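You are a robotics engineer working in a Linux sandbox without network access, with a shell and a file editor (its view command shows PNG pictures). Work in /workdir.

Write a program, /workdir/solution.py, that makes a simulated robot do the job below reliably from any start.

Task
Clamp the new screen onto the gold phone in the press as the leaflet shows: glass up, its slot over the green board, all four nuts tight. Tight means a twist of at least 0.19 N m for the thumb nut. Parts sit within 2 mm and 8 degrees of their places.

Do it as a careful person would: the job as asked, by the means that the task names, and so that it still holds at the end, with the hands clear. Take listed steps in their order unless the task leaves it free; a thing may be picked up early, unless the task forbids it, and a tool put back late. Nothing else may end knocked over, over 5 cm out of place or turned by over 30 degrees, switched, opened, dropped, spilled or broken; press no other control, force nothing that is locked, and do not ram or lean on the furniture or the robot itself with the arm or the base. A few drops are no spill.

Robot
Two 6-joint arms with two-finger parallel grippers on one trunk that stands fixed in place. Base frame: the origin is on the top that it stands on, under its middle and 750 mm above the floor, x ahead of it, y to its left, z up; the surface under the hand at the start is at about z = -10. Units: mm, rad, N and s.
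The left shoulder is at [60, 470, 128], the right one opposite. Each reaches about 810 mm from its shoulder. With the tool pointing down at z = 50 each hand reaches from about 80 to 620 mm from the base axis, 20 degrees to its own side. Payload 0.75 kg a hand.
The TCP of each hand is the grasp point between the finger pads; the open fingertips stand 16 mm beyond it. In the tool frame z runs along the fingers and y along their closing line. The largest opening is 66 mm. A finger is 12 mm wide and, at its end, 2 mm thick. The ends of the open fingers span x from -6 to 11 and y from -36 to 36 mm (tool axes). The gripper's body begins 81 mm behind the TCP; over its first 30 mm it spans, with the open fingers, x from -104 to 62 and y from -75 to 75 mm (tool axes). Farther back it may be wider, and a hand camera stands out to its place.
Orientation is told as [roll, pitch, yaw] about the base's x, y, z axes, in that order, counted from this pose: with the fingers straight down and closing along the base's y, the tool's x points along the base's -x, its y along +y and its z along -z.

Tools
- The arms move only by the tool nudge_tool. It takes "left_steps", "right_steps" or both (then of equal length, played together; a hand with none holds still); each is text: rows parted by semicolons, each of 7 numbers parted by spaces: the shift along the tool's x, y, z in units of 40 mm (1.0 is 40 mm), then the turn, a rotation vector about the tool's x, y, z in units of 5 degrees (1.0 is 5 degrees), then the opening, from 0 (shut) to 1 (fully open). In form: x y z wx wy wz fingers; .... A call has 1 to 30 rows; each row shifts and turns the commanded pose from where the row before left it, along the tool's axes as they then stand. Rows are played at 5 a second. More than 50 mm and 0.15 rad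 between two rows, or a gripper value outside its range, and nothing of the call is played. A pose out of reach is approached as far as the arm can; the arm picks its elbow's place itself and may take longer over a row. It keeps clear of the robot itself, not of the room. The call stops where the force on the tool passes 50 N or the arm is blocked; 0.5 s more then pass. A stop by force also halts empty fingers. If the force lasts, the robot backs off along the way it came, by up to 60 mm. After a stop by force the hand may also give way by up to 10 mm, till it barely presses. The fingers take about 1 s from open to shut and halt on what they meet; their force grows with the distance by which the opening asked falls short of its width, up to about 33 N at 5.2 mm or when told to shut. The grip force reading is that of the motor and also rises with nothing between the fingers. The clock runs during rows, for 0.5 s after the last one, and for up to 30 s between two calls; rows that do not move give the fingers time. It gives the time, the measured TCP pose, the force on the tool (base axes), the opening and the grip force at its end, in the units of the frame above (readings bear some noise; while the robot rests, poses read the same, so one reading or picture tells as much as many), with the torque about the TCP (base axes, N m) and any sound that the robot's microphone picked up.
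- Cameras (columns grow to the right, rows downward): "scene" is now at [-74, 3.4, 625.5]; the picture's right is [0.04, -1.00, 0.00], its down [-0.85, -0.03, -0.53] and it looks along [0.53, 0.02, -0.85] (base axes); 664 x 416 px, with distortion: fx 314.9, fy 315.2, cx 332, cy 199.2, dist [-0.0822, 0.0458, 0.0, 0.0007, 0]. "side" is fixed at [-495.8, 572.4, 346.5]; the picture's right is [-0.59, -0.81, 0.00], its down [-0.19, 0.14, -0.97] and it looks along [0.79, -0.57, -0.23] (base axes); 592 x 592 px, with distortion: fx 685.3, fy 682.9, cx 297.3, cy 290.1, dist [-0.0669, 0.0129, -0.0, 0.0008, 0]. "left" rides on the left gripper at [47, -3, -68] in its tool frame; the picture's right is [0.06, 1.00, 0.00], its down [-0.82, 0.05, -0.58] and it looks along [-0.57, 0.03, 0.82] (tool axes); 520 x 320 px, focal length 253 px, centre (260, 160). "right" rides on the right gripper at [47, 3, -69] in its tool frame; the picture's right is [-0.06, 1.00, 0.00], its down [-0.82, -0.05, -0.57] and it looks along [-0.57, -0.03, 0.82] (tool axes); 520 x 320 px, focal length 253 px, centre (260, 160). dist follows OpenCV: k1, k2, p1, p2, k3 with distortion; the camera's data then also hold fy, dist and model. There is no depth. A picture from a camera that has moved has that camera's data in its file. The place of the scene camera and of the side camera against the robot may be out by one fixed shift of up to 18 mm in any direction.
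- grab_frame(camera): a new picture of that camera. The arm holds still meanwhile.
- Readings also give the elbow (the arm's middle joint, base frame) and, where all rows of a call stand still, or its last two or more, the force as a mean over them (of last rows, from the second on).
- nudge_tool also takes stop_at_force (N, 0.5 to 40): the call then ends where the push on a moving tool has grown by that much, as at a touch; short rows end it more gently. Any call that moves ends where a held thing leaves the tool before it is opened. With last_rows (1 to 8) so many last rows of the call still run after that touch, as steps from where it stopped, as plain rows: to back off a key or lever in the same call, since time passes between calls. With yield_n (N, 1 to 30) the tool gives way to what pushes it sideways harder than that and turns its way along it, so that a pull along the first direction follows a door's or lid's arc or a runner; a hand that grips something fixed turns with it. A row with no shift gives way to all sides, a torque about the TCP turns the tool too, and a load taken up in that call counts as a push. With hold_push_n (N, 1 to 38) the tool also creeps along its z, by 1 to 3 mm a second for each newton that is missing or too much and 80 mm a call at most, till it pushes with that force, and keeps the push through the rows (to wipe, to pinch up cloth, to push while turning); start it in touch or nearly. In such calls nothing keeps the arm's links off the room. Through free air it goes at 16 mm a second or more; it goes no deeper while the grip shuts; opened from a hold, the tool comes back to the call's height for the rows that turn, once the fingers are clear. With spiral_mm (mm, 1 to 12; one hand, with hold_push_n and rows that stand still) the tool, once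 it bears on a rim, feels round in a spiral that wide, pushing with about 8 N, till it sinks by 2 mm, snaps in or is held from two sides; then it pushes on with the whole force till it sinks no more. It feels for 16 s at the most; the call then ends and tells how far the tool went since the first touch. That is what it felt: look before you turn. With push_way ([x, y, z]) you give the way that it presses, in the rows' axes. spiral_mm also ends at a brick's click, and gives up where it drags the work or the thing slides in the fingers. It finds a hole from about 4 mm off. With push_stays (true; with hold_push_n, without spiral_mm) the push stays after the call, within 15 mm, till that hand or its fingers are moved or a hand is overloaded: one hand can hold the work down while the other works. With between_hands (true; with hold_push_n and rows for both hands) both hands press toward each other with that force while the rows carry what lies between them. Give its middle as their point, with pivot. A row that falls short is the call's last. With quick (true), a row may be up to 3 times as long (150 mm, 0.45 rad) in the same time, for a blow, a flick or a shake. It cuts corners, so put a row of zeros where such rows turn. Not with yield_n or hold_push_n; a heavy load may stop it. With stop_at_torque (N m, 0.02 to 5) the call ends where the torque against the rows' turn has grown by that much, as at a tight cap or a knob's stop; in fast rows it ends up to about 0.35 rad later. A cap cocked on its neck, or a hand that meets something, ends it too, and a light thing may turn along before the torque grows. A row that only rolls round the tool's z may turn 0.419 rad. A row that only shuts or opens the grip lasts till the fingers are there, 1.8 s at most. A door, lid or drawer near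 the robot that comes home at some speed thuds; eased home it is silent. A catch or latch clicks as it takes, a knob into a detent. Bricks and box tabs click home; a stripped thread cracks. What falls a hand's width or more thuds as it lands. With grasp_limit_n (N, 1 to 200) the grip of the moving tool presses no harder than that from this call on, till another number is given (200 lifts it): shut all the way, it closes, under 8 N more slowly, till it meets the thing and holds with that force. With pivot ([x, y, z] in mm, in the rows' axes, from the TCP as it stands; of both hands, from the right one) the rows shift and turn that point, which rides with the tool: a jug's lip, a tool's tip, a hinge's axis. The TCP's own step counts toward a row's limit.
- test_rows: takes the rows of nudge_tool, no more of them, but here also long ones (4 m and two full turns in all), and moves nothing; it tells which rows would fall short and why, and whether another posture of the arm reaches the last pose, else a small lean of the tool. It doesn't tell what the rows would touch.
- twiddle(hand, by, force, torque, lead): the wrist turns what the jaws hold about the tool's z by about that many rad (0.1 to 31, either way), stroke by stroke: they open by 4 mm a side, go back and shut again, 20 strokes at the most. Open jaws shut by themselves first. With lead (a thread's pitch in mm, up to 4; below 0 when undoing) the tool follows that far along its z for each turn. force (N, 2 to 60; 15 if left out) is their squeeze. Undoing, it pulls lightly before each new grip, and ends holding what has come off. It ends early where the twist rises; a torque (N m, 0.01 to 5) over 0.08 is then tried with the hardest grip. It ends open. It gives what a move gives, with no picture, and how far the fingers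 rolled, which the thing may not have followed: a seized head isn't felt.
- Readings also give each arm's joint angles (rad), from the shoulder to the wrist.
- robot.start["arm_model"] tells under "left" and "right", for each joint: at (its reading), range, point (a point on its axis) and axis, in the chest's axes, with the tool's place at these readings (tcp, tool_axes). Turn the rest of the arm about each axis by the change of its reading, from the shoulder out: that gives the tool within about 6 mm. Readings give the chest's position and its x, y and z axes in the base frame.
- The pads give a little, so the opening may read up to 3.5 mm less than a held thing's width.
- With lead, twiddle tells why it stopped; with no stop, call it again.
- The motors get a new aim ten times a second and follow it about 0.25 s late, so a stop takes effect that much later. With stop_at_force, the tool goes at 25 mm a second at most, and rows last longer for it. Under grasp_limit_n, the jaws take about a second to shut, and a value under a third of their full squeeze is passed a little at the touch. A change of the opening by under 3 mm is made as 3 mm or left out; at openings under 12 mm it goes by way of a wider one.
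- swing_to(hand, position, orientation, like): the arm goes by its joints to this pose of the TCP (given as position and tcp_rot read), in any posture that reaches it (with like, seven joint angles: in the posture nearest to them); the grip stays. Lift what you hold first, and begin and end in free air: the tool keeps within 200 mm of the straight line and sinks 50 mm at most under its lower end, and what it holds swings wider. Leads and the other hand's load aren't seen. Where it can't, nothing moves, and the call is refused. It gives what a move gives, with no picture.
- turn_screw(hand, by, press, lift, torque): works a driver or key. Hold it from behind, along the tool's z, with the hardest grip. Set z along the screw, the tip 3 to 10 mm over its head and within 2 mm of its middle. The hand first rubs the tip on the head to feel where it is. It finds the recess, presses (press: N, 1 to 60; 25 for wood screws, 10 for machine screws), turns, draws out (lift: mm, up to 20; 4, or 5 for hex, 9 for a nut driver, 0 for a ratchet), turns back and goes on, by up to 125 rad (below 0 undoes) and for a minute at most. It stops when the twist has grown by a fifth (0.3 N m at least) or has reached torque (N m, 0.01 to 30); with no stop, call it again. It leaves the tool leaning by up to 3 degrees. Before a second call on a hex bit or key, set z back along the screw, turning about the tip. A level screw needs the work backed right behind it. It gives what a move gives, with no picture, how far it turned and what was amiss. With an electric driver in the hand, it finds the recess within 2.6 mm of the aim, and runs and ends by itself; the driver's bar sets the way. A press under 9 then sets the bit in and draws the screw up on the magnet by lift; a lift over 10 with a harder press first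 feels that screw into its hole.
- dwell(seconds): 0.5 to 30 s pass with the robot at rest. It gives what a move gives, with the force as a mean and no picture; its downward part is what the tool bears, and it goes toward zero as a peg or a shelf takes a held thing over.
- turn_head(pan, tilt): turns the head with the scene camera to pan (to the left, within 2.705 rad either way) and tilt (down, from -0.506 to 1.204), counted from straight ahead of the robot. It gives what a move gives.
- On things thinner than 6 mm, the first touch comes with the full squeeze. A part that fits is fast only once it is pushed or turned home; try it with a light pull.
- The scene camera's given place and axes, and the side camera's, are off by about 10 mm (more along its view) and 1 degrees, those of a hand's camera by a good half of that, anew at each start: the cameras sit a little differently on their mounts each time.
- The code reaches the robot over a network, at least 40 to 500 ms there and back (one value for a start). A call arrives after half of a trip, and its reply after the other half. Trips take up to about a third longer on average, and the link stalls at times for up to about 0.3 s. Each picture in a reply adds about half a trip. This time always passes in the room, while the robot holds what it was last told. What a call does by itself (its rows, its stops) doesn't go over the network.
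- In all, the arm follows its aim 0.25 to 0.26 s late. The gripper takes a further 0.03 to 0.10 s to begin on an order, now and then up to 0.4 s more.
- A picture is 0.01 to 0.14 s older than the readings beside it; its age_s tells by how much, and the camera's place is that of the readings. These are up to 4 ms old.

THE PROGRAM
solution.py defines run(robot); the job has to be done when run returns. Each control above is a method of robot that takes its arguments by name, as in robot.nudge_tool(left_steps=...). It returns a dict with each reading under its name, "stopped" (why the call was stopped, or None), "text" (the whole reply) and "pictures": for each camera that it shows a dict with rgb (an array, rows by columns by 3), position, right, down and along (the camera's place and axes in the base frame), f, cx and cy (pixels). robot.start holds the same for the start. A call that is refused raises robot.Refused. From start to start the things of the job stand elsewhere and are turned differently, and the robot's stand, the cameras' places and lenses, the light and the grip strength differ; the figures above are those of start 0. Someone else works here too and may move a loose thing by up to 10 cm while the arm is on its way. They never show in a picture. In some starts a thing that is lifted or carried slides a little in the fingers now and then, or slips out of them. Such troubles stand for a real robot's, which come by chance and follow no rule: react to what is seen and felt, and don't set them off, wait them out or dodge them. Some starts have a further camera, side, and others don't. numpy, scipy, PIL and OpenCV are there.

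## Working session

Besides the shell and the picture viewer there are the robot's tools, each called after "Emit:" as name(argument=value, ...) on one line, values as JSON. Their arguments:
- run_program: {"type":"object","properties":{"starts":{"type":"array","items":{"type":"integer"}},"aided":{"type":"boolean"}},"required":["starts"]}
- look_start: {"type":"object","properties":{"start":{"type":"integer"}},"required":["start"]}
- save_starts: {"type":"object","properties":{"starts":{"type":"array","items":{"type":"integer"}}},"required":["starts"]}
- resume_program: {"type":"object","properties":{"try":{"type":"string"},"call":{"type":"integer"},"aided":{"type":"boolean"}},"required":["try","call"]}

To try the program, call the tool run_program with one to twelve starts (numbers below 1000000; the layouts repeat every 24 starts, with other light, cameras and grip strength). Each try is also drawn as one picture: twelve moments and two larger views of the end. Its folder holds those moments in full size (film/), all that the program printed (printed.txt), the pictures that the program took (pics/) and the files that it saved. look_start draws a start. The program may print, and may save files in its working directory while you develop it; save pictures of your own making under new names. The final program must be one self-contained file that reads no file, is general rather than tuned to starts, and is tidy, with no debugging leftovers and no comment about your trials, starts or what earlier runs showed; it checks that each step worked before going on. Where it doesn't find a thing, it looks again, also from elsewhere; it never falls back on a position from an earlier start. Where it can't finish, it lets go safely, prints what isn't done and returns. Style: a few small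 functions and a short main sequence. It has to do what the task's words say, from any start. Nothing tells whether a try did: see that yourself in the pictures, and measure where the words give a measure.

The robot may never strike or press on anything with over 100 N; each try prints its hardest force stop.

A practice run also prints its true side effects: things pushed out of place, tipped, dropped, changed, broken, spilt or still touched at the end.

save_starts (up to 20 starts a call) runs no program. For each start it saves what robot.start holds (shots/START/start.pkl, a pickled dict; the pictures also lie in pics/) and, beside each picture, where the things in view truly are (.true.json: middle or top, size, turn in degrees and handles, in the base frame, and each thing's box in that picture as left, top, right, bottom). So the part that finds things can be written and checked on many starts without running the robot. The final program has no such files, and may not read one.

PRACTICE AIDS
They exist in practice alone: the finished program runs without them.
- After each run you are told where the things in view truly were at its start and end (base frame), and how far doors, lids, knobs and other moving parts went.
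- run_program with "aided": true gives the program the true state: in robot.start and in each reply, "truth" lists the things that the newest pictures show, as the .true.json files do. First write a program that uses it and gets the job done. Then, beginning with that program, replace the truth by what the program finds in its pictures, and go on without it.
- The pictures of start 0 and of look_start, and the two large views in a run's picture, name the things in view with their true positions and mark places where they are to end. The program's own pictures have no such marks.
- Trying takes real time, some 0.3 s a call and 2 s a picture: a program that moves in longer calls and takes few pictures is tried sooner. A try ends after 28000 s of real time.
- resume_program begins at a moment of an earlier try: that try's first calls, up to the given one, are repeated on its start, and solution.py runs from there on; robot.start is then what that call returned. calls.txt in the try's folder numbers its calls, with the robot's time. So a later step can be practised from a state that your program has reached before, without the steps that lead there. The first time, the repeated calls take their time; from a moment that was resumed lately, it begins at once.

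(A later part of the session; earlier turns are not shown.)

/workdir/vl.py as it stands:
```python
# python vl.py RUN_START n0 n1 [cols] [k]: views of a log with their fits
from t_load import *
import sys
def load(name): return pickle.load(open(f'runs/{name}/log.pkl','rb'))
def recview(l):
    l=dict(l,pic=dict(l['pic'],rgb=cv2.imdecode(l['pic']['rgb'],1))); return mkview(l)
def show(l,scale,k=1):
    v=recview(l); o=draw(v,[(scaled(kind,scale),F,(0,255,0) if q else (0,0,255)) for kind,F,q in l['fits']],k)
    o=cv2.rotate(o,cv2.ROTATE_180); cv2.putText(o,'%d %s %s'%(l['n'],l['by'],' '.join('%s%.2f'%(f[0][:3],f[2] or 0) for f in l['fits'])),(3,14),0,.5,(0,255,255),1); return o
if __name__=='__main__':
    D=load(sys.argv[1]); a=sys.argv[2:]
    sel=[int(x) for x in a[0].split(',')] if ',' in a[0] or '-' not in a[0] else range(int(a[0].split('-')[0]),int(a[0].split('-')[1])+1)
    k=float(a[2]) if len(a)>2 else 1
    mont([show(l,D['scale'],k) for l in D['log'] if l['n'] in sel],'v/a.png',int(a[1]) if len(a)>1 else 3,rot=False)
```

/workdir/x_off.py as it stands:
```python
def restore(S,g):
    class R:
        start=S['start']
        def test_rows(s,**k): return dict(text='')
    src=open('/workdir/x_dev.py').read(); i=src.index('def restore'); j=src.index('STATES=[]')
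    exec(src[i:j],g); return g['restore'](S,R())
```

```bash
cd /workdir && cat src/g_nuts.py && cat x_dev.py dev mk tt ed.py && cat x_open.py
```

```text
# ---------------------------------------------------------------- turning the nuts

ROLL = 2.69
AXIS = np.array([-0.7, 0, 0])
THREAD = 0.2  # a nut's way down for each rad
SNUG_HEIGHT, TIGHT_HEIGHT = DECK + 47, DECK + 44.5
TIGHT = {1: 0.5, 2: 0.44, 4: 0.37, 14: 0.26}  # the mean of so many rough readings, in N m, that shows a nut to be tight
HOLDS = np.vstack([block((-79, 79), (-50, -24, 24, 50), DECK + 10), block(0, (-50, 50), DECK + 10)])


def sweep(frame):
    """The space that a hand needs to turn a nut with this pose."""
    tiers = [(50, 0, 50), (88, 50, 85), (128, 85, 165), (80, 165, 300)]
    return [solid(frame, (-reach, -reach, low), (reach, reach, high), reach) for reach, low, high in tiers]


def hold_down(bench, arm, seats):
    """Keeps the light press from turning, by a push on its deck well away from the next nuts, if there is room."""
    nuts, lever = bench.press.frame @ seats, 90 * bench.scale
    if (bench.holder is arm and apart(arm.hand, nuts[0]) > lever
            and gaps(apply(arm.hand, hand_cloud(0)), sweep(nuts[0])).min() > -8):
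        return True
    let_up(bench)
    bench.use(arm)
    choices = product(apply(bench.press.frame, HOLDS * bench.scale), (0.4, 0.55, 0.7, 0.85, 1),
                      ring(0, 0, 0, 1, 16), np.arange(8) * pi / 4)
    hands = [pose(place, tilt * axis) @ level((0, 0, 0), yaw) for place, tilt, axis, yaw in choices]
    hands = [hand for hand in hands if apply(hand, GRIPPER)[:, 2].min() > bench.table + 20]
    far = [hand for hand in hands if apart(hand, nuts[0]) > lever]
    solids = bench.solids() + [thing.solid() for thing in bench.placed() if thing.kind in STACK]
    hand = next((hand for group, count, worst in ((far, 2, 7), (far, 1, 10), (hands, 1, np.inf))
                 for cost, hand in ranked(bench, arm, group, 0, sum(map(sweep, nuts[:count]), solids), CARRY)
                 if cost < worst and arm.allowed(above(bench, arm, hand), raised(hand, -10), 15)), None)
    if hand is None:
        return False
    arm.opening = 0
    carry(bench, arm, hand)
    arm.move(raised(hand, 25))
    bench.holder, bench.active = arm, None
    arm.push(raised(hand, -10))
    arm.bear(20, push_stays=True)
    if arm.held_off or arm.support < 7 or norm(arm.tipping) > 0.7 or abs(arm.hand[2, 3] - bench.table - DECK) > 7:
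        raise Trouble("the hand does not bear on the press")
    return True


def let_up(bench):
    arm, bench.holder = bench.holder, None
    if arm:
        bench.use(arm)
        arm.bear(2)
        arm.move(raised(arm.hand, 70))


class Spanner:
    """An open hand that is lowered round the nut on a seat, with the wrist's axis along its stud."""

    def __init__(self, bench, arm, seat):
        self.arm, self.seat, self.height = arm, seat, bench.table + TIGHT_HEIGHT * bench.scale
        self.alone, self.play, self.peak = bench.holder is None, 0, 0
        self.nut = nut = Thing("nut", bench.scale, bench.press.frame @ seat)
        target = level(nut.frame[:3, 3], bearing(arm.outward(nut.frame)))
        blocked = [roll for roll in np.linspace(-ROLL, ROLL, 55)
                   if gaps(apply(target @ level((0, 0, 0), roll), GRIPPER), bench.own_body()).min() < 18]
        self.first = min([ROLL] + [roll for roll in blocked if roll > 0.5])
        self.last = max([-ROLL] + [roll for roll in blocked if roll < -0.5])
        arm.opening = opening_for(nut)
        carry(bench, arm, target)
        arm.move(raised(target, 22))
        view = arm.look()
        bench.follow_press(view)
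        nut.frame = bench.press.frame @ seat
        self.see_nut(view)
        aim(arm, AXIS, nut.frame[:3, 3], 1.5)
        self.settle(AXIS)

    def see_nut(self, view):
        self.nut.forget()
        if not self.nut.refit(view, 6):
            raise Trouble("a nut is not where it was")

    def settle(self, point):
        """Brings this point of the hand's frame back to the nut, if the hand has sunk, strayed or tilted."""
        arm = self.arm
        target = level((*self.nut.frame[:2, 3], self.height), bearing(arm.hand[:, 0])) @ pose(-point)
        if apart(arm.hand, target) > 3.5 or abs(arm.hand[2, 3] - self.height) > 2.5 or norm(arm.hand[:2, 2]) > 0.03:
            arm.move(target)
            arm.ease()

    def regrip(self, point, force):
        """Takes the nut at this point of the hand's frame, the wrist wound back; gives the wrist's friction."""
        arm = self.arm
        arm.grip(opening_for(self.nut) + 2)
        if self.alone:
            self.settle(point)
        arm.turn(arm.roll - self.first)
        backward = arm.torque
        arm.turn(0.1)
        friction = (arm.torque - backward) / 2
        self.see_nut(arm.look())
        self.settle(point)
        aim(arm, point, self.nut.frame[:3, 3], 0.8)
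        arm.grip(0, grasp_limit_n=force)
        return friction

    def angle_to(self, height):
        return (self.seat[2, 3] / self.nut.scale - height) / THREAD

    def follow(self, angle):
        """Lowers the seat along with a nut that has been turned by this angle."""
        if self.arm.stopped or not holds(self.arm, self.nut):
            raise Trouble("the fingers lost a nut")
        self.seat[2, 3] -= angle * THREAD * self.nut.scale

    def run_down(self):
        """Spins the nut down to its washer with a light grip."""
        while self.angle_to(SNUG_HEIGHT) > 0.1:
            friction, left = self.regrip(AXIS, 8), self.angle_to(SNUG_HEIGHT)
            angle = min(self.first - self.last - 0.1, left)
            self.arm.turn(angle)
            self.follow(angle if self.arm.torque - friction < 0.15 else left)

    def stroke(self, angle):
        """Turns the nut by this angle with one hard grip, in short steps; yields the twist after each.

        Where the other hand has no room to hold the press, this one pushes it down by the nut.
        """
        arm, friction, step = self.arm, self.regrip(PADS, 200), 0.2
        if self.alone:
            arm.push(raised(arm.hand, -7))
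        held, start = apply(arm.hand, PADS), arm.roll
        while arm.roll > max(start - angle, self.last + 0.3) and norm(apply(arm.hand, PADS) - held) < 3:
            arm.swivel(PADS, step)
            self.follow(step)
            torque = arm.torque - friction
            self.peak = max(self.peak, torque)
            self.play += step * (self.peak < 0.22 and start - arm.roll > 0.3)
            step = np.clip(0.5 - 1.5 * torque, 0.14, 0.43)
            yield torque

    def tighten(self, height):
        """Turns the nut till it is tight or down at this height; tells whether it is tight.

        Pads that grip poorly roll off a tight nut early in each stroke, before the twist gets high.
        """
        twists, peaks = [0] * max(TIGHT), []
        if self.angle_to(TIGHT_HEIGHT) < -25:
            raise Trouble("a nut does not get tight")
        while self.angle_to(height) > 0.5 or peaks:
            count = len(twists)
            for torque in self.stroke(max(self.angle_to(height), 1.5)):
                twists.append(torque)
                if any(np.mean(twists[-number:]) > enough for number, enough in TIGHT.items()):
                    return True
            rolled_off = self.arm.roll > max(self.first - 1.25, self.last + 0.3)
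            peaks = peaks + [max(twists[count:])] if rolled_off and len(peaks) < 6 else []
            if len(peaks) > 2 and np.mean(peaks[-3:]) > 0.29:
                return True
        return False


def turn_next_nut(bench):
    """Turns one of the highest nuts with one hand while the other holds the press.

    The nuts go down in turn, each a little ahead of the rest, since a slanting plate squeezes the
    screen out. One nut's pull can slacken another, so all are tried again till none has any play.
    """
    def arms(seat):
        return sorted(bench.arms, key=lambda arm: norm(arm.outward(bench.press.frame @ seat)))

    seats = [seat for part, seat in bench.fitted if part == "nut" and all(seat is not done for done in bench.tight)]
    *_, second, top = sorted([seat[2, 3] / bench.scale for seat in seats] * (1 + (len(seats) == 1)))
    seat, *later = sorted(seats, key=lambda seat: (seat[2, 3] / bench.scale < top - 0.25,
                                                   arms(seat)[0] is not bench.active,
                                                   apart(bench.press.frame @ seat, bench.active.hand)))
    pairs = [(arm, other) for arm, other in (arms(seat), arms(seat)[::-1])
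             if bench.setbacks < 5 and (arm is arms(seat)[0] or norm(arm.outward(bench.press.frame @ seat)) < 585)]
    arm = next((arm for arm, other in pairs
                if hold_down(bench, other, [seat] + [each for each in later if arms(each)[0] is arm])), arms(seat)[0])
    spanner = Spanner(bench, arm, seat)
    if top > SNUG_HEIGHT + 0.3:
        spanner.run_down()
    elif spanner.tighten(second - 0.5):
        bench.tight.append(seat)
    bench.play += spanner.play
    if len(bench.tight) == COUNTS["nut"] and bench.play > 0.5 * 2 ** bench.rounds:
        bench.tight, bench.play, bench.rounds = [seat], 0, bench.rounds + 1
    arm.grip(opening_for(spanner.nut))
    arm.move(above(bench, arm, level(arm.hand[:3, 3], bearing((bench.press.frame - arm.hand)[:, 3]))))
    bench.follow_press(arm.look())


import pickle, time, os, sys, traceback
np.set_printoptions(suppress=True,precision=1,linewidth=170)
CFG=dict(limit=7000,stop=99,resume=None,verbose=1,surveyonly=0)
#CFG
TR=open('trace.txt','w'); _print=print; CALLS=[]
def print(*a,quiet=False):
    _print(*a,file=TR,flush=True)
    if not quiet: _print(*([G['robot'].n] if str(a[0]).startswith('Setback') else []),*[str(x).replace('Setback: ','') for x in a])
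LOG=[]; T0=time.time(); G={}
def true_pegs():
    T=G['truth']; P=[t for t in T if 'press base' in t['name']]
    if not P or 'bench' not in G: return None
    F=level((*P[0]['centre'][:2],P[0]['foot_top_z'][0]),np.radians(P[0]['yaw'])); k=G['bench'].scale
    L=[(*apply(inv(F),t['centre']),t['tilt']) for t in T if 'peg' in t['name']]
    return [p for p in L if p[3]<12 and p[2]<23*k+7 and min(norm(np.array(p[:2])-np.array(h)*k) for h in HOLES)<4.5],L,P[0]
def watch(n):
    o=true_pegs()
    if o is None: return
    if len(o[0])<G.get('npeg',0):
        f=sys._getframe(2); names=[]
        while f and len(names)<6: names.append(f.f_code.co_name); f=f.f_back
        out=[p for p in o[1] if p not in o[0]]
        print('EJECT',n,G.get('npeg'),'->',len(o[0]),G.get('phase',''),'<'.join(names[2:]),[tuple(int(x) for x in p) for p in out if p[3]>12 or norm(p[:2])<90][:3],quiet=len(o[1])==6 and not any(p[3]>12 for p in out))
    G['npeg']=len(o[0])
class Proxy:
    def __init__(s,r,start=None): s.r=r; s.n=0; s.start=start or r.start; s.Refused=r.Refused
    def __getattr__(s,k):
        def f(**a):
            if time.time()-T0>CFG['limit']: print('TIME LIMIT'); raise Halt
            s.n+=1; o=getattr(s.r,k)(**a); G.update(clock=o['clock'],reply=o) if o.get('clock') else 0; CALLS.append((s.n,k,a,{x:y for x,y in o.items() if x not in('pictures','truth')}))
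            if o.get('stopped'): print('   !! stopped',s.n,o['stopped'][10:90])
            for l in o['text'].split('\n'):
                if l.startswith('heard') or 'out of reach' in l and k!='test_rows': print('   !! note',s.n,l[-75:],quiet='heard' not in l and 'body' not in l)
            if o.get('truth'): G['truth']=o['truth']; watch(s.n)
            return o
        return f
def err(a,b): return np.r_[(a-b)[:3,3],twist(a@inv(b))[3:]*57.3]
def wrap(owner,name,after=None,before=None):
    old=owner[name] if isinstance(owner,dict) else getattr(owner,name)
    def new(*a,**k):
        if before: before(*a,**k)
        o=old(*a,**k)
        if after: after(o,*a,**k)
        return o
    owner.__setitem__(name,new) if isinstance(owner,dict) else setattr(owner,name,new)
def V(*a):
    print('     ',G['robot'].n,*a,quiet=True)
def _look(v,arm,*a):
    G['views']=G.get('views',0)+1
    v.rec=dict(n=G['robot'].n,arm=arm.name,pic=dict(G['pic'],rgb=cv2.imencode('.jpg',np.uint8(G['pic']['rgb']),[1,97])[1]),hand=arm.hand,mount=arm.mount,width=arm.width,by=sys._getframe(2).f_code.co_name,fits=[]); LOG.append(v.rec)
wrap(Arm,'snap',lambda o,arm:G.update(pic=o)); wrap(Arm,'look',_look)
def _push(o,arm,*t,**k):
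    G.setdefault('moves',[]).append(dict(n=G['robot'].n,arm=arm.name,j0=G['j0'],l0=G['l0'],goal=arm.posture(t[-1]),j=arm.joints,lead=o,err=err(arm.hand,t[-1]),by=sys._getframe(2).f_code.co_name))
    V(sys._getframe(2).f_code.co_name,'z%.1f'%(t[-1][2,3]-G['bench'].table) if 'bench' in G else '',err(arm.hand,t[-1]),'F',np.array(G['reply'][arm.name+'_wrist_force']))
wrap(Arm,'push',_push,lambda arm,*t,**k:G.update(j0=arm.joints,l0=arm.lead))
wrap(Arm,'trim',lambda o,arm,p,s:V('trim',s,'moved',(apply(arm.hand,p)-G['m0'])[:2]),lambda arm,p,s:G.update(m0=apply(arm.hand,p)))
wrap(Arm,'grip',lambda o,arm,*a,**k:V('grip',arm.width,G['reply'][arm.name+'_grasp_force']))
def _refit(o,t,view,*a):
    by=sys._getframe(2).f_code.co_name
    if sys._getframe(3).f_code.co_name not in('merit','update') and t.kind!='leaflet':
        if t.kind!='press': G['last']=t
        V('refit',t.kind,'%.2f'%o,err(t.frame,G['f0']),'z%.1f'%(t.frame[2,3]-G['bench'].table)); view.rec['fits'].append((t.kind,t.frame,o))
wrap(Thing,'refit',_refit,lambda t,*a:G.update(f0=t.frame))
def _lfit(o,l,view,*a): G.setdefault('lf',[]).append(o[1])
def _llook(o,l):
    G['lf']=G.get('lf') or [9]
    V('load',' '.join('%.2f'%x for x in G['lf']),l.grip[:3,3],'pitch %.1f'%np.degrees(np.arctan2(l.grip[0,2],l.grip[2,2]))); o.rec['fits'].append((l.thing.part,l.frame,max(G['lf'])))
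    if l.__dict__.setdefault('g0',l.grip) is not l.grip and norm((l.g0-l.grip)[:3,3])>2 or max(G['lf'])<=.6: print('   slid?',G['robot'].n,l.part,(l.grip-l.g0)[:3,3],'%.2f'%max(G['lf']),quiet=True)
    l.g0=l.grip; G['lf']=[]
wrap(Load,'fit',_lfit); wrap(Load,'look',_llook)
wrap(globals(),'next_move',lambda m,b,t,g:print('  ',G['robot'].n,m.thing.kind,m.thing.frame[:2,3].round(),'q%.2f'%m.thing.quality,m.arm.name,m.style[0],m.style[1][:3,3],'cost %.1f'%m.cost,'' if m.goals is g else 'RELAY %s'%m.goals[0][:2,3],quiet=m.goals is g))
def _tr(s,*a):
    f=sys._getframe(1).f_code.co_name
    if f not in('solve','sight_press'): print('   TROUBLE',G['robot'].n,f,quiet=True)
Trouble.__init__=_tr
def dump(b):
    return dict(n=b.robot.n,start={k:v for k,v in b.robot.start.items() if k!='pictures'},arms=[{k:v for k,v in vars(a).items() if k not in('robot','reply')} for a in b.arms],active=b.active and b.arms.index(b.active),holder=b.holder and b.arms.index(b.holder),
        press=b.press.frame,seen=[(t.kind,t.frame,t.quality) for t in b.seen],rest={k:v for k,v in vars(b).items() if k not in('robot','arms','active','press','seen','load','holder','leaflet','doubted','cradle','fitted','tight')}|dict(fitted=[(k,s.copy()) for k,s in b.fitted]),leaflet=b.leaflet.frame,cradle=[c.frame for c in b.cradle])
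def restore(S,robot):
    b=Bench.__new__(Bench); b.tight=[]; b.setbacks=b.play=b.rounds=0; b.doubted=[]; b.load=b.holder=None; vars(b).update(S['rest']); b.fitted=list(b.fitted); b.robot=robot; b.arms=[]
    for d in S['arms']:
        a=Arm.__new__(Arm); vars(a).update(d); a.robot=robot; b.arms.append(a)
    b.active=None if S['active'] is None else b.arms[S['active']]; b.press=Thing('press',b.scale,S['press']); b.press.shape=b.assembly; b.cradle=[Thing('cradle',b.scale,F) for F in S.get('cradle',[])]; b.seen=[]; b.leaflet=Thing('leaflet',b.scale,S['leaflet'])
    if S.get('holder') is not None: b.holder=b.arms[S['holder']]
    for k,F,q in S['seen']:
        t=Thing(k,b.scale,F); t.quality=q; t.surveyed=True; b.seen.append(t)
    return b
STATES=[]
class Halt(Exception): pass
def _inst(b):
    G['bench']=b; part=next(filter(b.missing,SEATS),'nuts')
    STATES.append(dump(b))
    if len(b.fitted)>=CFG['stop']: raise Halt
    print('step',len(b.fitted),part,'call',b.robot.n,'t %.0f'%(time.time()-T0),quiet=True)
wrap(globals(),'install',None,_inst); wrap(globals(),'turn_next_nut',None,_inst)
def _conf(o,b,part,seat):
    e=inv(b.press.frame@level(seat[:3,3]))@G['last'].frame; G.setdefault('conf',[]).extend(['%s%.1f'%(part[:2],norm(e[:2,3]))]*int(norm(e[:2,3])>1.2)); V('CONFIRM',part,e[:3,3])
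wrap(globals(),'confirm',_conf); wrap(Bench,'miss',lambda o,b,v,part,*a:sys._getframe(2).f_code.co_name=='centre' and V('MISS',part,o))
wrap(Arm,'turn',lambda o,arm,*a,**k:V('turn','%.2f'%a[0],'roll %.2f'%arm.joints[5],'T',arm.torque,'w',arm.width,'z%.1f'%(arm.hand[2,3]-G['bench'].table),arm.hand[:2,3]))
wrap(Arm,'swivel',lambda o,arm,p,a:V('swivel','%.2f'%a,'roll %.2f'%arm.joints[5],'T',arm.torque,'w',arm.width,'z%.1f'%(arm.hand[2,3]-G['bench'].table),apply(arm.hand,p)[:2]))
wrap(Spanner,'tighten',lambda o,s,*a:(V('TIGHT',o,s.seat[:2,3],'%.1f'%-s.angle_to(SNUG_HEIGHT),'yaw %.1f'%np.degrees(bearing(G['bench'].press.frame[:,0]))),o and G.setdefault('conf',[]).append('T%.0f:%.0f'%(-s.angle_to(SNUG_HEIGHT),100*s.arm.torque-10))))
wrap(globals(),'hold_down',lambda o,b,arm,n:V('HOLD',arm.name,arm.hand[:3,3],arm.hand[:3,2],arm.support,'t %.0f'%(time.time()-T0),G.get('clock')))
wrap(Bench,'survey',lambda o,b:print('survey',b.robot.n,'s %.3f'%b.scale,b.press.frame[:3,3],b.corner[:2,3].round(),'%.1f'%np.degrees(bearing(b.corner[:,0])),' '.join('%s%.2f'%(t.kind[:3],t.quality) for t in b.loose() if t.quality<.8),len(b.loose()),quiet=True),lambda b:G.update(bench=b))
wrap(Bench,'take_stock',lambda o,b,p:len(b.fitted)!=G['nf'] and print('  STOCK',b.robot.n,G['nf'],'->',len(b.fitted)),lambda b,p:G.update(nf=len(b.fitted)))
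_run=run
def run(robot):
    G['robot']=robot=Proxy(robot)
    try:
        if CFG['resume']:
            S=[s for s in pickle.load(open(CFG['resume'][0],'rb'))['states'] if s['n']==CFG['resume'][1]][0]
            robot.n=S['n']; robot.start=S['start']; G['bench']=b=restore(S,robot)
            exec(CFG.get('fix',''))
            globals()['Bench']=lambda r:b
        _run(robot)
    except Halt: pass
    except Exception: print(traceback.format_exc()[-330:]); print(traceback.format_exc(),quiet=True)
    print('end: fitted',len(G['bench'].fitted) if 'bench' in G else None,'call',robot.n,'t %.0f cpu %.0f'%(time.time()-T0,time.process_time()),' '.join(G.get('conf',[])))
    pickle.dump(dict(log=LOG,calls=CALLS,states=STATES,moves=G.get('moves'),scale=G['bench'].scale if 'bench' in G else 1),open('log.pkl','wb'))
#!/bin/bash
# ./dev "stop=3,verbose=2" [extra.py]: solution.py with the development harness
cd /workdir; sed "s|^#CFG|CFG.update($1)|" x_dev.py > /tmp/x_dev.py; ./mk /tmp/x_dev.py $2
#!/bin/bash
# ./mk [extra files]: solution.py = src/*.py + extra
cd /workdir; cat src/*.py "$@" > solution.py; python -c "import ast;ast.parse(open('solution.py').read())" && wc -l solution.py
#!/bin/bash
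# ./tt RUN a b : trace lines of calls a..b
awk -v a=$2 -v b=$3 '{n=$1+0; if ($1=="!!") n=$3+0; if ($1=="TROUBLE"||$1=="slid?") n=$2+0; if (n>0) c=n; if (c>=a && c<=b) print}' /workdir/runs/$1/trace.txt | sed 's/  */ /g' | cut -c1-140 | awk '{if ($2=="refit" && $1==l && ++k>2) next; if ($1!=l) k=0; l=$1; print}'
def sub(p,a,b):
    p=__import__('glob').glob('/workdir/src/'+p+'*')[0] if len(p)==1 else p
    s=open(p).read(); assert s.count(a)==1,(p,a,s.count(a)); open(p,'w').write(s.replace(a,b))
def between(p,a,b,new):
    p=__import__('glob').glob('/workdir/src/'+p+'*')[0] if len(p)==1 else p
    s=open(p).read(); i=s.index(a); j=s.index(b,i+1) if b else len(s); open(p,'w').write(s[:i]+new+s[j:])
import numpy as np
MODE='same'
#CFG
def show(T):
    P=[t for t in T if 'press base' in t['name']]
    if not P: return 'no press'
    P=P[0]; a=np.radians(P['yaw']); R=np.array([[np.cos(a),np.sin(a)],[-np.sin(a),np.cos(a)]])
    s='P%s/%.1f/%.1f'%(P['centre'],P['yaw'],P['tilt'])
    for t in T:
        p=R@(np.array(t['centre'])-P['centre'])[:2]
        if 'peg' in t['name'] or np.hypot(*p)<20 and t is not P: s+=' (%.1f %.1f %.1f t%.1f y%.0f)'%(*p.round(),t['centre'][2]-P['foot_top_z'][0],t['tilt'],t['yaw'])
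    return s.replace('.0','')
def run(robot):
    pass
    def go(rows,**k):
        o=robot.nudge_tool(right_steps='; '.join(' '.join('%.4f'%x for x in r) for r in rows),**k); print(o['right_width'],o['right_grasp_force'],'heard' in o['text'],show(o.get('truth',[]))); return o
    Z=[0]*6; w=robot.start['right_width']
    if MODE=='same': go([Z+[1]]*2)
    if MODE=='wait': go([Z+[0]]*20); go([Z+[1]]*2)
    if MODE=='steps':
        for d in (3.2,6.4): go([Z+[(w+d)/66]]*2)
        go([Z+[1]]*2)
    if MODE=='time':
        import time
        def dw(n,s=3):
            out=[]
            for _ in range(n):
                t=time.time(); o=robot.dwell(seconds=s); out.append('%.1f'%(time.time()-t))
            print('dwell',*out,show(o['truth']))
        dw(4); t=time.time(); go([Z+[1]]*2); print('open %.1f'%(time.time()-t)); dw(4); go([[0,0,-.5,0,0,0,1]]*4); dw(3); go([[0,0,-.5,0,0,0,1]]*4); dw(2)
    if MODE=='small':
        import time
        def dw():
            t=time.time(); o=robot.dwell(seconds=2); print('dwell %.1f'%(time.time()-t))
        for d in (-1,2.2,5.4):
            go([Z+[(w+d)/66]]*2); dw()
    if MODE=='raise':
        z=robot.start['right_position']; o=robot.nudge_tool(right_steps='0 0 -.15 0 0 0 0;0 0 -.12 0 0 0 0;0 0 0 0 0 0 0'); print(np.subtract(o['right_position'],z),show(o['truth']))
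        go([Z+[1]]*2)
    if MODE=='raise2':
        z=robot.start['right_position']; o=robot.nudge_tool(right_steps='%.3f %.3f -.15 0 0 0 0;0 0 -.12 0 0 0 0;0 0 0 0 0 0 0'%DXY); print(np.subtract(o['right_position'],z),show(o['truth']))
        go([Z+[1]]*2)
```

```bash
cd /workdir; cat t110.py t76.py t106.py vm.py
```

```text
# details of present() in find_press views.  t110.py RUN a b
from vl import *
import x_off
def go(r,a,b_,pics):
  D=load(r)
  for l in D['log']:
    if a<=l['n']<=b_ and l['by']=='find_press':
        S=[s for s in D['states'] if s['n']<=l['n']][-1]; b=x_off.restore(S,globals())
        for k,F,q in l['fits']:
            if k=='press': b.press.frame=F
        v=recview(l); out=[]
        for seat in (sized(s,b.scale) for s in SEATS['peg']):
            top=apply(b.press.frame@seat,b.scale*ring(0,0,34,3.5)); shown=v.read(v.without(b.studs()).free,v.pixels(top))>.99
            deck=apply(b.press.frame,b.scale*oblong(165,105,DECK)); gold,grey=(v.read(v.log,v.pixels(p))@GOLD for p in (top,deck))
            t=Thing('peg',b.scale,b.press.frame@seat); t.doubt[2,2]=.09; q=t.rate(v,5)
            out.append('%d:%d/%.2f/%.2f'%(b.present(v,'peg',seat),shown.sum(),np.median(gold)-np.median(grey),q))
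        print(r[-3:],l['n'],len(b.fitted),*out); pics.append(rect(v,raised(b.press.frame,30),110,80,2,200))
pics=[]
for x in sys.argv[1:]: x=x.split(':'); go(x[0],int(x[1]),int(x[2]),pics)
mont(pics[:9],'v/a.png',3,rot=False)
# offline: replay survey views through update() and plan.  t76.py RUN a b part
from vl import *
import x_off
def go(r,a,b_,part,pic=None):
    D=load(r); S=[s for s in D['states'] if s['n']<=a][-1] if D['states'][0]['n']<=a else D['states'][0]; b=x_off.restore(S,globals()); b.seen=[]
    F0=max((x for x in D['states'][1]['seen'] if x[0]=='screen'),key=lambda x:x[2])[1]; b.cradle=[Thing('cradle',b.scale,at_height(F0,b.table))]*(S['n']>100); t0=time.time(); n=0
    for l in D['log']:
        if a<=l['n']<=b_ and l['by'] in('survey','find_press'):
            for k,F,q in l['fits']:
                if k=='press': b.press.frame=F
            b.update(recview(l)); n+=1
    print(r,'%.1fs/view'%((time.time()-t0)/n),' '.join('%s%.2f%s'%(t.kind[:3],t.quality,'/'*int(aslant(t.frame))) for t in b.loose() if t.kind in SLABS),len(b.loose()),'aslant',[(t.kind,round(float(t.quality),2)) for t in b.seen if t.kind in SLABS and aslant(t.frame)][:6])
    if part:
        t=b.loose(part)[0]; print('  ',t.frame[:3,3]-(0,0,b.table),Rotation.from_matrix(t.frame[:3,:3]).as_euler('xyz',degrees=True),'low',t.points()[:,2].min()-b.table)
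        g=b.press.frame@free_seats(b,part); m=next_move(b,[t],g); print('  ',m.arm.name,m.style[0],m.style[1][:2,3],m.cost,m.goals is g)
if __name__=='__main__':
    for x in sys.argv[1:]:
        x=x.split(':'); go(x[0],int(x[1]),int(x[2]),x[3] if len(x)>3 else None)
from vl import *
import x_off
r=sys.argv[1]; a,b_=int(sys.argv[2]),int(sys.argv[3])
D=load(r)
for l in D['log']:
    if a<=l['n']<=b_ and l['by'] in('find_press',):
        S=[s for s in D['states'] if s['n']<=l['n']+3][-1]; b=x_off.restore(S,globals())
        for k,F,q in l['fits']:
            if k=='press': b.press.frame=F
        v=recview(l); print(l['n'],len(b.fitted),end=' ')
        for kind in filter(b.missing,STACK):
            print(kind,[(round(float(t.quality),2),(inv(b.press.frame)@t.frame)[:3,3].round().tolist(),bool(aslant(t.frame))) for t in b.sightings(v,kind) if t.overlaps(b.press)],end=' ')
            out=[]
            for s in variants('slab',sized(SEATS[kind][0],b.scale)):
                t=Thing(kind,b.scale,b.press.frame@s); out.append('%d/%.2f'%(b.seated(v,kind,s),b.merit(v,t)))
            print(out,end=' | ')
        print()
# python vm.py cols k RUN:n,n RUN:n,n : views of several logs
from vl import *
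out=[]
for a in sys.argv[3:]:
    r,ns=a.split(':'); D=load(r); sel=[]
    for x in ns.split(','): sel+=list(range(int(x.split('-')[0]),int(x.split('-')[-1])+1))
    out+=[show(l,D['scale'],float(sys.argv[2])) for l in D['log'] if l['n'] in sel]
mont(out,'v/a.png',int(sys.argv[1]),rot=False)
```

```bash
cd /workdir; grep -v "^      " runs/061_start120/trace.txt | cut -c1-150 | sed -n 1,90p; cat vl.py x_off.py
```

```text
step 0 peg call 54 t 98
survey 89 s 0.960 [307.8  21.6  -9.1] [ 771. -543.] 4.2 top0.51 21
   91 peg [ 53. 201.] q0.98 left 0 [0. 0. 0.] cost 0.8 
step 1 peg call 122 t 305
   122 peg [ 293. -110.] q0.94 right 0 [0. 0. 0.] cost 1.2 
step 2 peg call 155 t 361
   155 peg [260. 132.] q0.96 left 0 [0. 0. 0.] cost 1.5 
step 3 peg call 190 t 410
   190 peg [319. 328.] q0.82 left 0 [0. 0. 0.] cost 1.9 
step 4 peg call 221 t 455
   221 peg [518. 329.] q0.84 left 0.3 [0. 0. 0.] cost 6.0 
step 5 peg call 259 t 509
survey 296 s 0.960 [307.6  20.9  -9.6] [ 771. -543.] 4.2 top0.75 16
   296 toppled peg [346. 268.] q0.75 left 0.72 [4. 0. 0.] cost 6.2 RELAY [410.  35.]
survey 357 s 0.960 [307.6  20.9  -9.6] [ 771. -543.] 4.2  16
   357 peg [376. 215.] q0.98 left 0 [0. 0. 0.] cost 3.4 
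step 6 phone call 388 t 846
   428 phone [ 178. -165.] q0.82 right 0 [0. 0. 0.] cost 10.3 
step 7 screen call 458 t 921
   461 screen [ 289. -234.] q1.00 right 0 [0. 0. 0.] cost 4.3 
EJECT 491 6 -> 5  grip<new<release<fit_in [(45, 83, 6, 90)]
step 8 pad call 494 t 997
  STOCK 497 8 -> 7
survey 533 s 0.960 [307.7  21.3  -8.8] [ 771. -543.] 4.2 top0.49 14
   535 toppled peg [391. -22.] q0.49 right -0.3 [4. 0. 0.] cost 12.9 RELAY [410.   15.8]
   538 peg [397. -25.] q0.72 right 0 [0. 0. 0.] cost 4.5 
   TROUBLE 544 pick
Setback: the peg is not under the hand.
step 7 peg call 549 t 1134
   551 toppled peg [392. -24.] q0.54 right -0.3 [4. 0. 0.] cost 9.5 RELAY [410.   15.8]
   578 peg [409.  34.] q0.85 right -0.3 [0. 0. 0.] cost 5.3 
   TROUBLE 584 pick
Setback: the peg is not under the hand.
step 7 peg call 589 t 1195
survey 629 s 0.960 [307.9  21.1  -9. ] [ 771. -543.] 4.2 top0.77 14
   629 toppled peg [408.  33.] q0.77 left 0.6 [4. 0. 0.] cost 7.3 RELAY [410. -35.]
   655 peg [284. 541.] q0.70 left 0 [0. 0. 0.] cost 7.7 
   TROUBLE 667 pick
Setback: the fingers do not get round the peg.
step 7 peg call 671 t 1353
   671 peg [ 269. -108.] q0.91 right 0 [0. 0. 0.] cost 3.5 
EJECT 704 6 -> 5  grip<new<release<fit_in [(-125, -1, 6, 90)]
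step 8 pad call 707 t 1413
  STOCK 710 8 -> 7
   714 peg [291. 539.] q0.70 left 0 [0. 0. 0.] cost 3.4 
   TROUBLE 722 pick
Setback: the fingers do not get round the peg.
step 7 peg call 726 t 1444
   729 peg [291. 540.] q0.70 left 0 [0. 0. 0.] cost 3.4 
   TROUBLE 737 pick
Setback: the fingers do not get round the peg.
step 7 peg call 741 t 1470
   743 peg [292. 540.] q0.70 left 0 [0. 0. 0.] cost 3.6 
   TROUBLE 753 pick
Setback: the fingers do not get round the peg.
step 7 peg call 757 t 1492
   759 peg [292. 541.] q0.70 left 0 [0. 0. 0.] cost 3.4 
   TROUBLE 769 pick
Setback: the fingers do not get round the peg.
step 7 peg call 773 t 1519
   776 peg [290. 541.] q0.70 left 0 [0. 0. 0.] cost 3.9 
   TROUBLE 786 pick
Setback: the fingers do not get round the peg.
step 7 peg call 790 t 1541
   792 peg [290. 540.] q0.70 left -0.15 [0. 0. 0.] cost 4.1 
   TROUBLE 798 pick
Setback: the peg is not under the hand.
step 7 peg call 802 t 1558
survey 842 s 0.960 [307.6  21.7  -8.4] [ 771. -543.] 4.2 peg0.70 14
   854 peg [157.  74.] q0.70 left 0 [0. 0. 0.] cost 4.2 
   TROUBLE 860 pick
Setback: the peg is not under the hand.
step 7 peg call 864 t 1654
survey 904 s 0.960 [307.9  21.4  -8.9] [ 771. -543.] 4.2 top0.56 14
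   908 toppled peg [307. 150.] q0.56 left 0.6 [4. 0. 0.] cost 9.6 RELAY [410.  35.]
survey 972 s 0.960 [307.9  21.4  -8.9] [ 771. -543.] 4.2  14
   973 peg [ 267. -109.] q0.96 left -0.45 [0. 0. 0.] cost 4.9 
step 8 pad call 1019 t 1909
   1107 pad [ 240. -407.] q0.98 right 0 [0. 0. 0.] cost 7.7 
   !! stopped 1123  row 2 (right hand): the held thing left the tool; the commanded pose is now the
   TROUBLE 1123 move
Setback: the right arm was stopped: stopped in row 2 (right hand): the held thing left the tool; the commanded pose is now the measured one.
  STOCK 1139 8 -> 6
step 6 peg call 1139 t 1973
   1139 peg [411. 122.] q0.70 left -0.15 [0. 0. 0.] cost 4.5 
   TROUBLE 1145 pick
Setback: the peg is not under the hand.
step 6 peg call 1149 t 1989
survey 1189 s 0.960 [307.9  21.6  -8.8] [ 771. -543.] 4.2  12
   TROUBLE 1189 find
# python vl.py RUN_START n0 n1 [cols] [k]: views of a log with their fits
from t_load import *
import sys
def load(name): return pickle.load(open(f'runs/{name}/log.pkl','rb'))
def recview(l):
    l=dict(l,pic=dict(l['pic'],rgb=cv2.imdecode(l['pic']['rgb'],1))); return mkview(l)
def show(l,scale,k=1):
    v=recview(l); o=draw(v,[(scaled(kind,scale),F,(0,255,0) if q else (0,0,255)) for kind,F,q in l['fits']],k)
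    o=cv2.rotate(o,cv2.ROTATE_180); cv2.putText(o,'%d %s %s'%(l['n'],l['by'],' '.join('%s%.2f'%(f[0][:3],f[2] or 0) for f in l['fits'])),(3,14),0,.5,(0,255,255),1); return o
if __name__=='__main__':
    D=load(sys.argv[1]); a=sys.argv[2:]
    sel=[int(x) for x in a[0].split(',')] if ',' in a[0] or '-' not in a[0] else range(int(a[0].split('-')[0]),int(a[0].split('-')[1])+1)
    k=float(a[2]) if len(a)>2 else 1
    mont([show(l,D['scale'],k) for l in D['log'] if l['n'] in sel],'v/a.png',int(a[1]) if len(a)>1 else 3,rot=False)
def restore(S,g):
    class R:
        start=S['start']
        def test_rows(s,**k): return dict(text='')
    src=open('/workdir/x_dev.py').read(); i=src.index('def restore'); j=src.index('STATES=[]')
    exec(src[i:j],g); return g['restore'](S,R())
```

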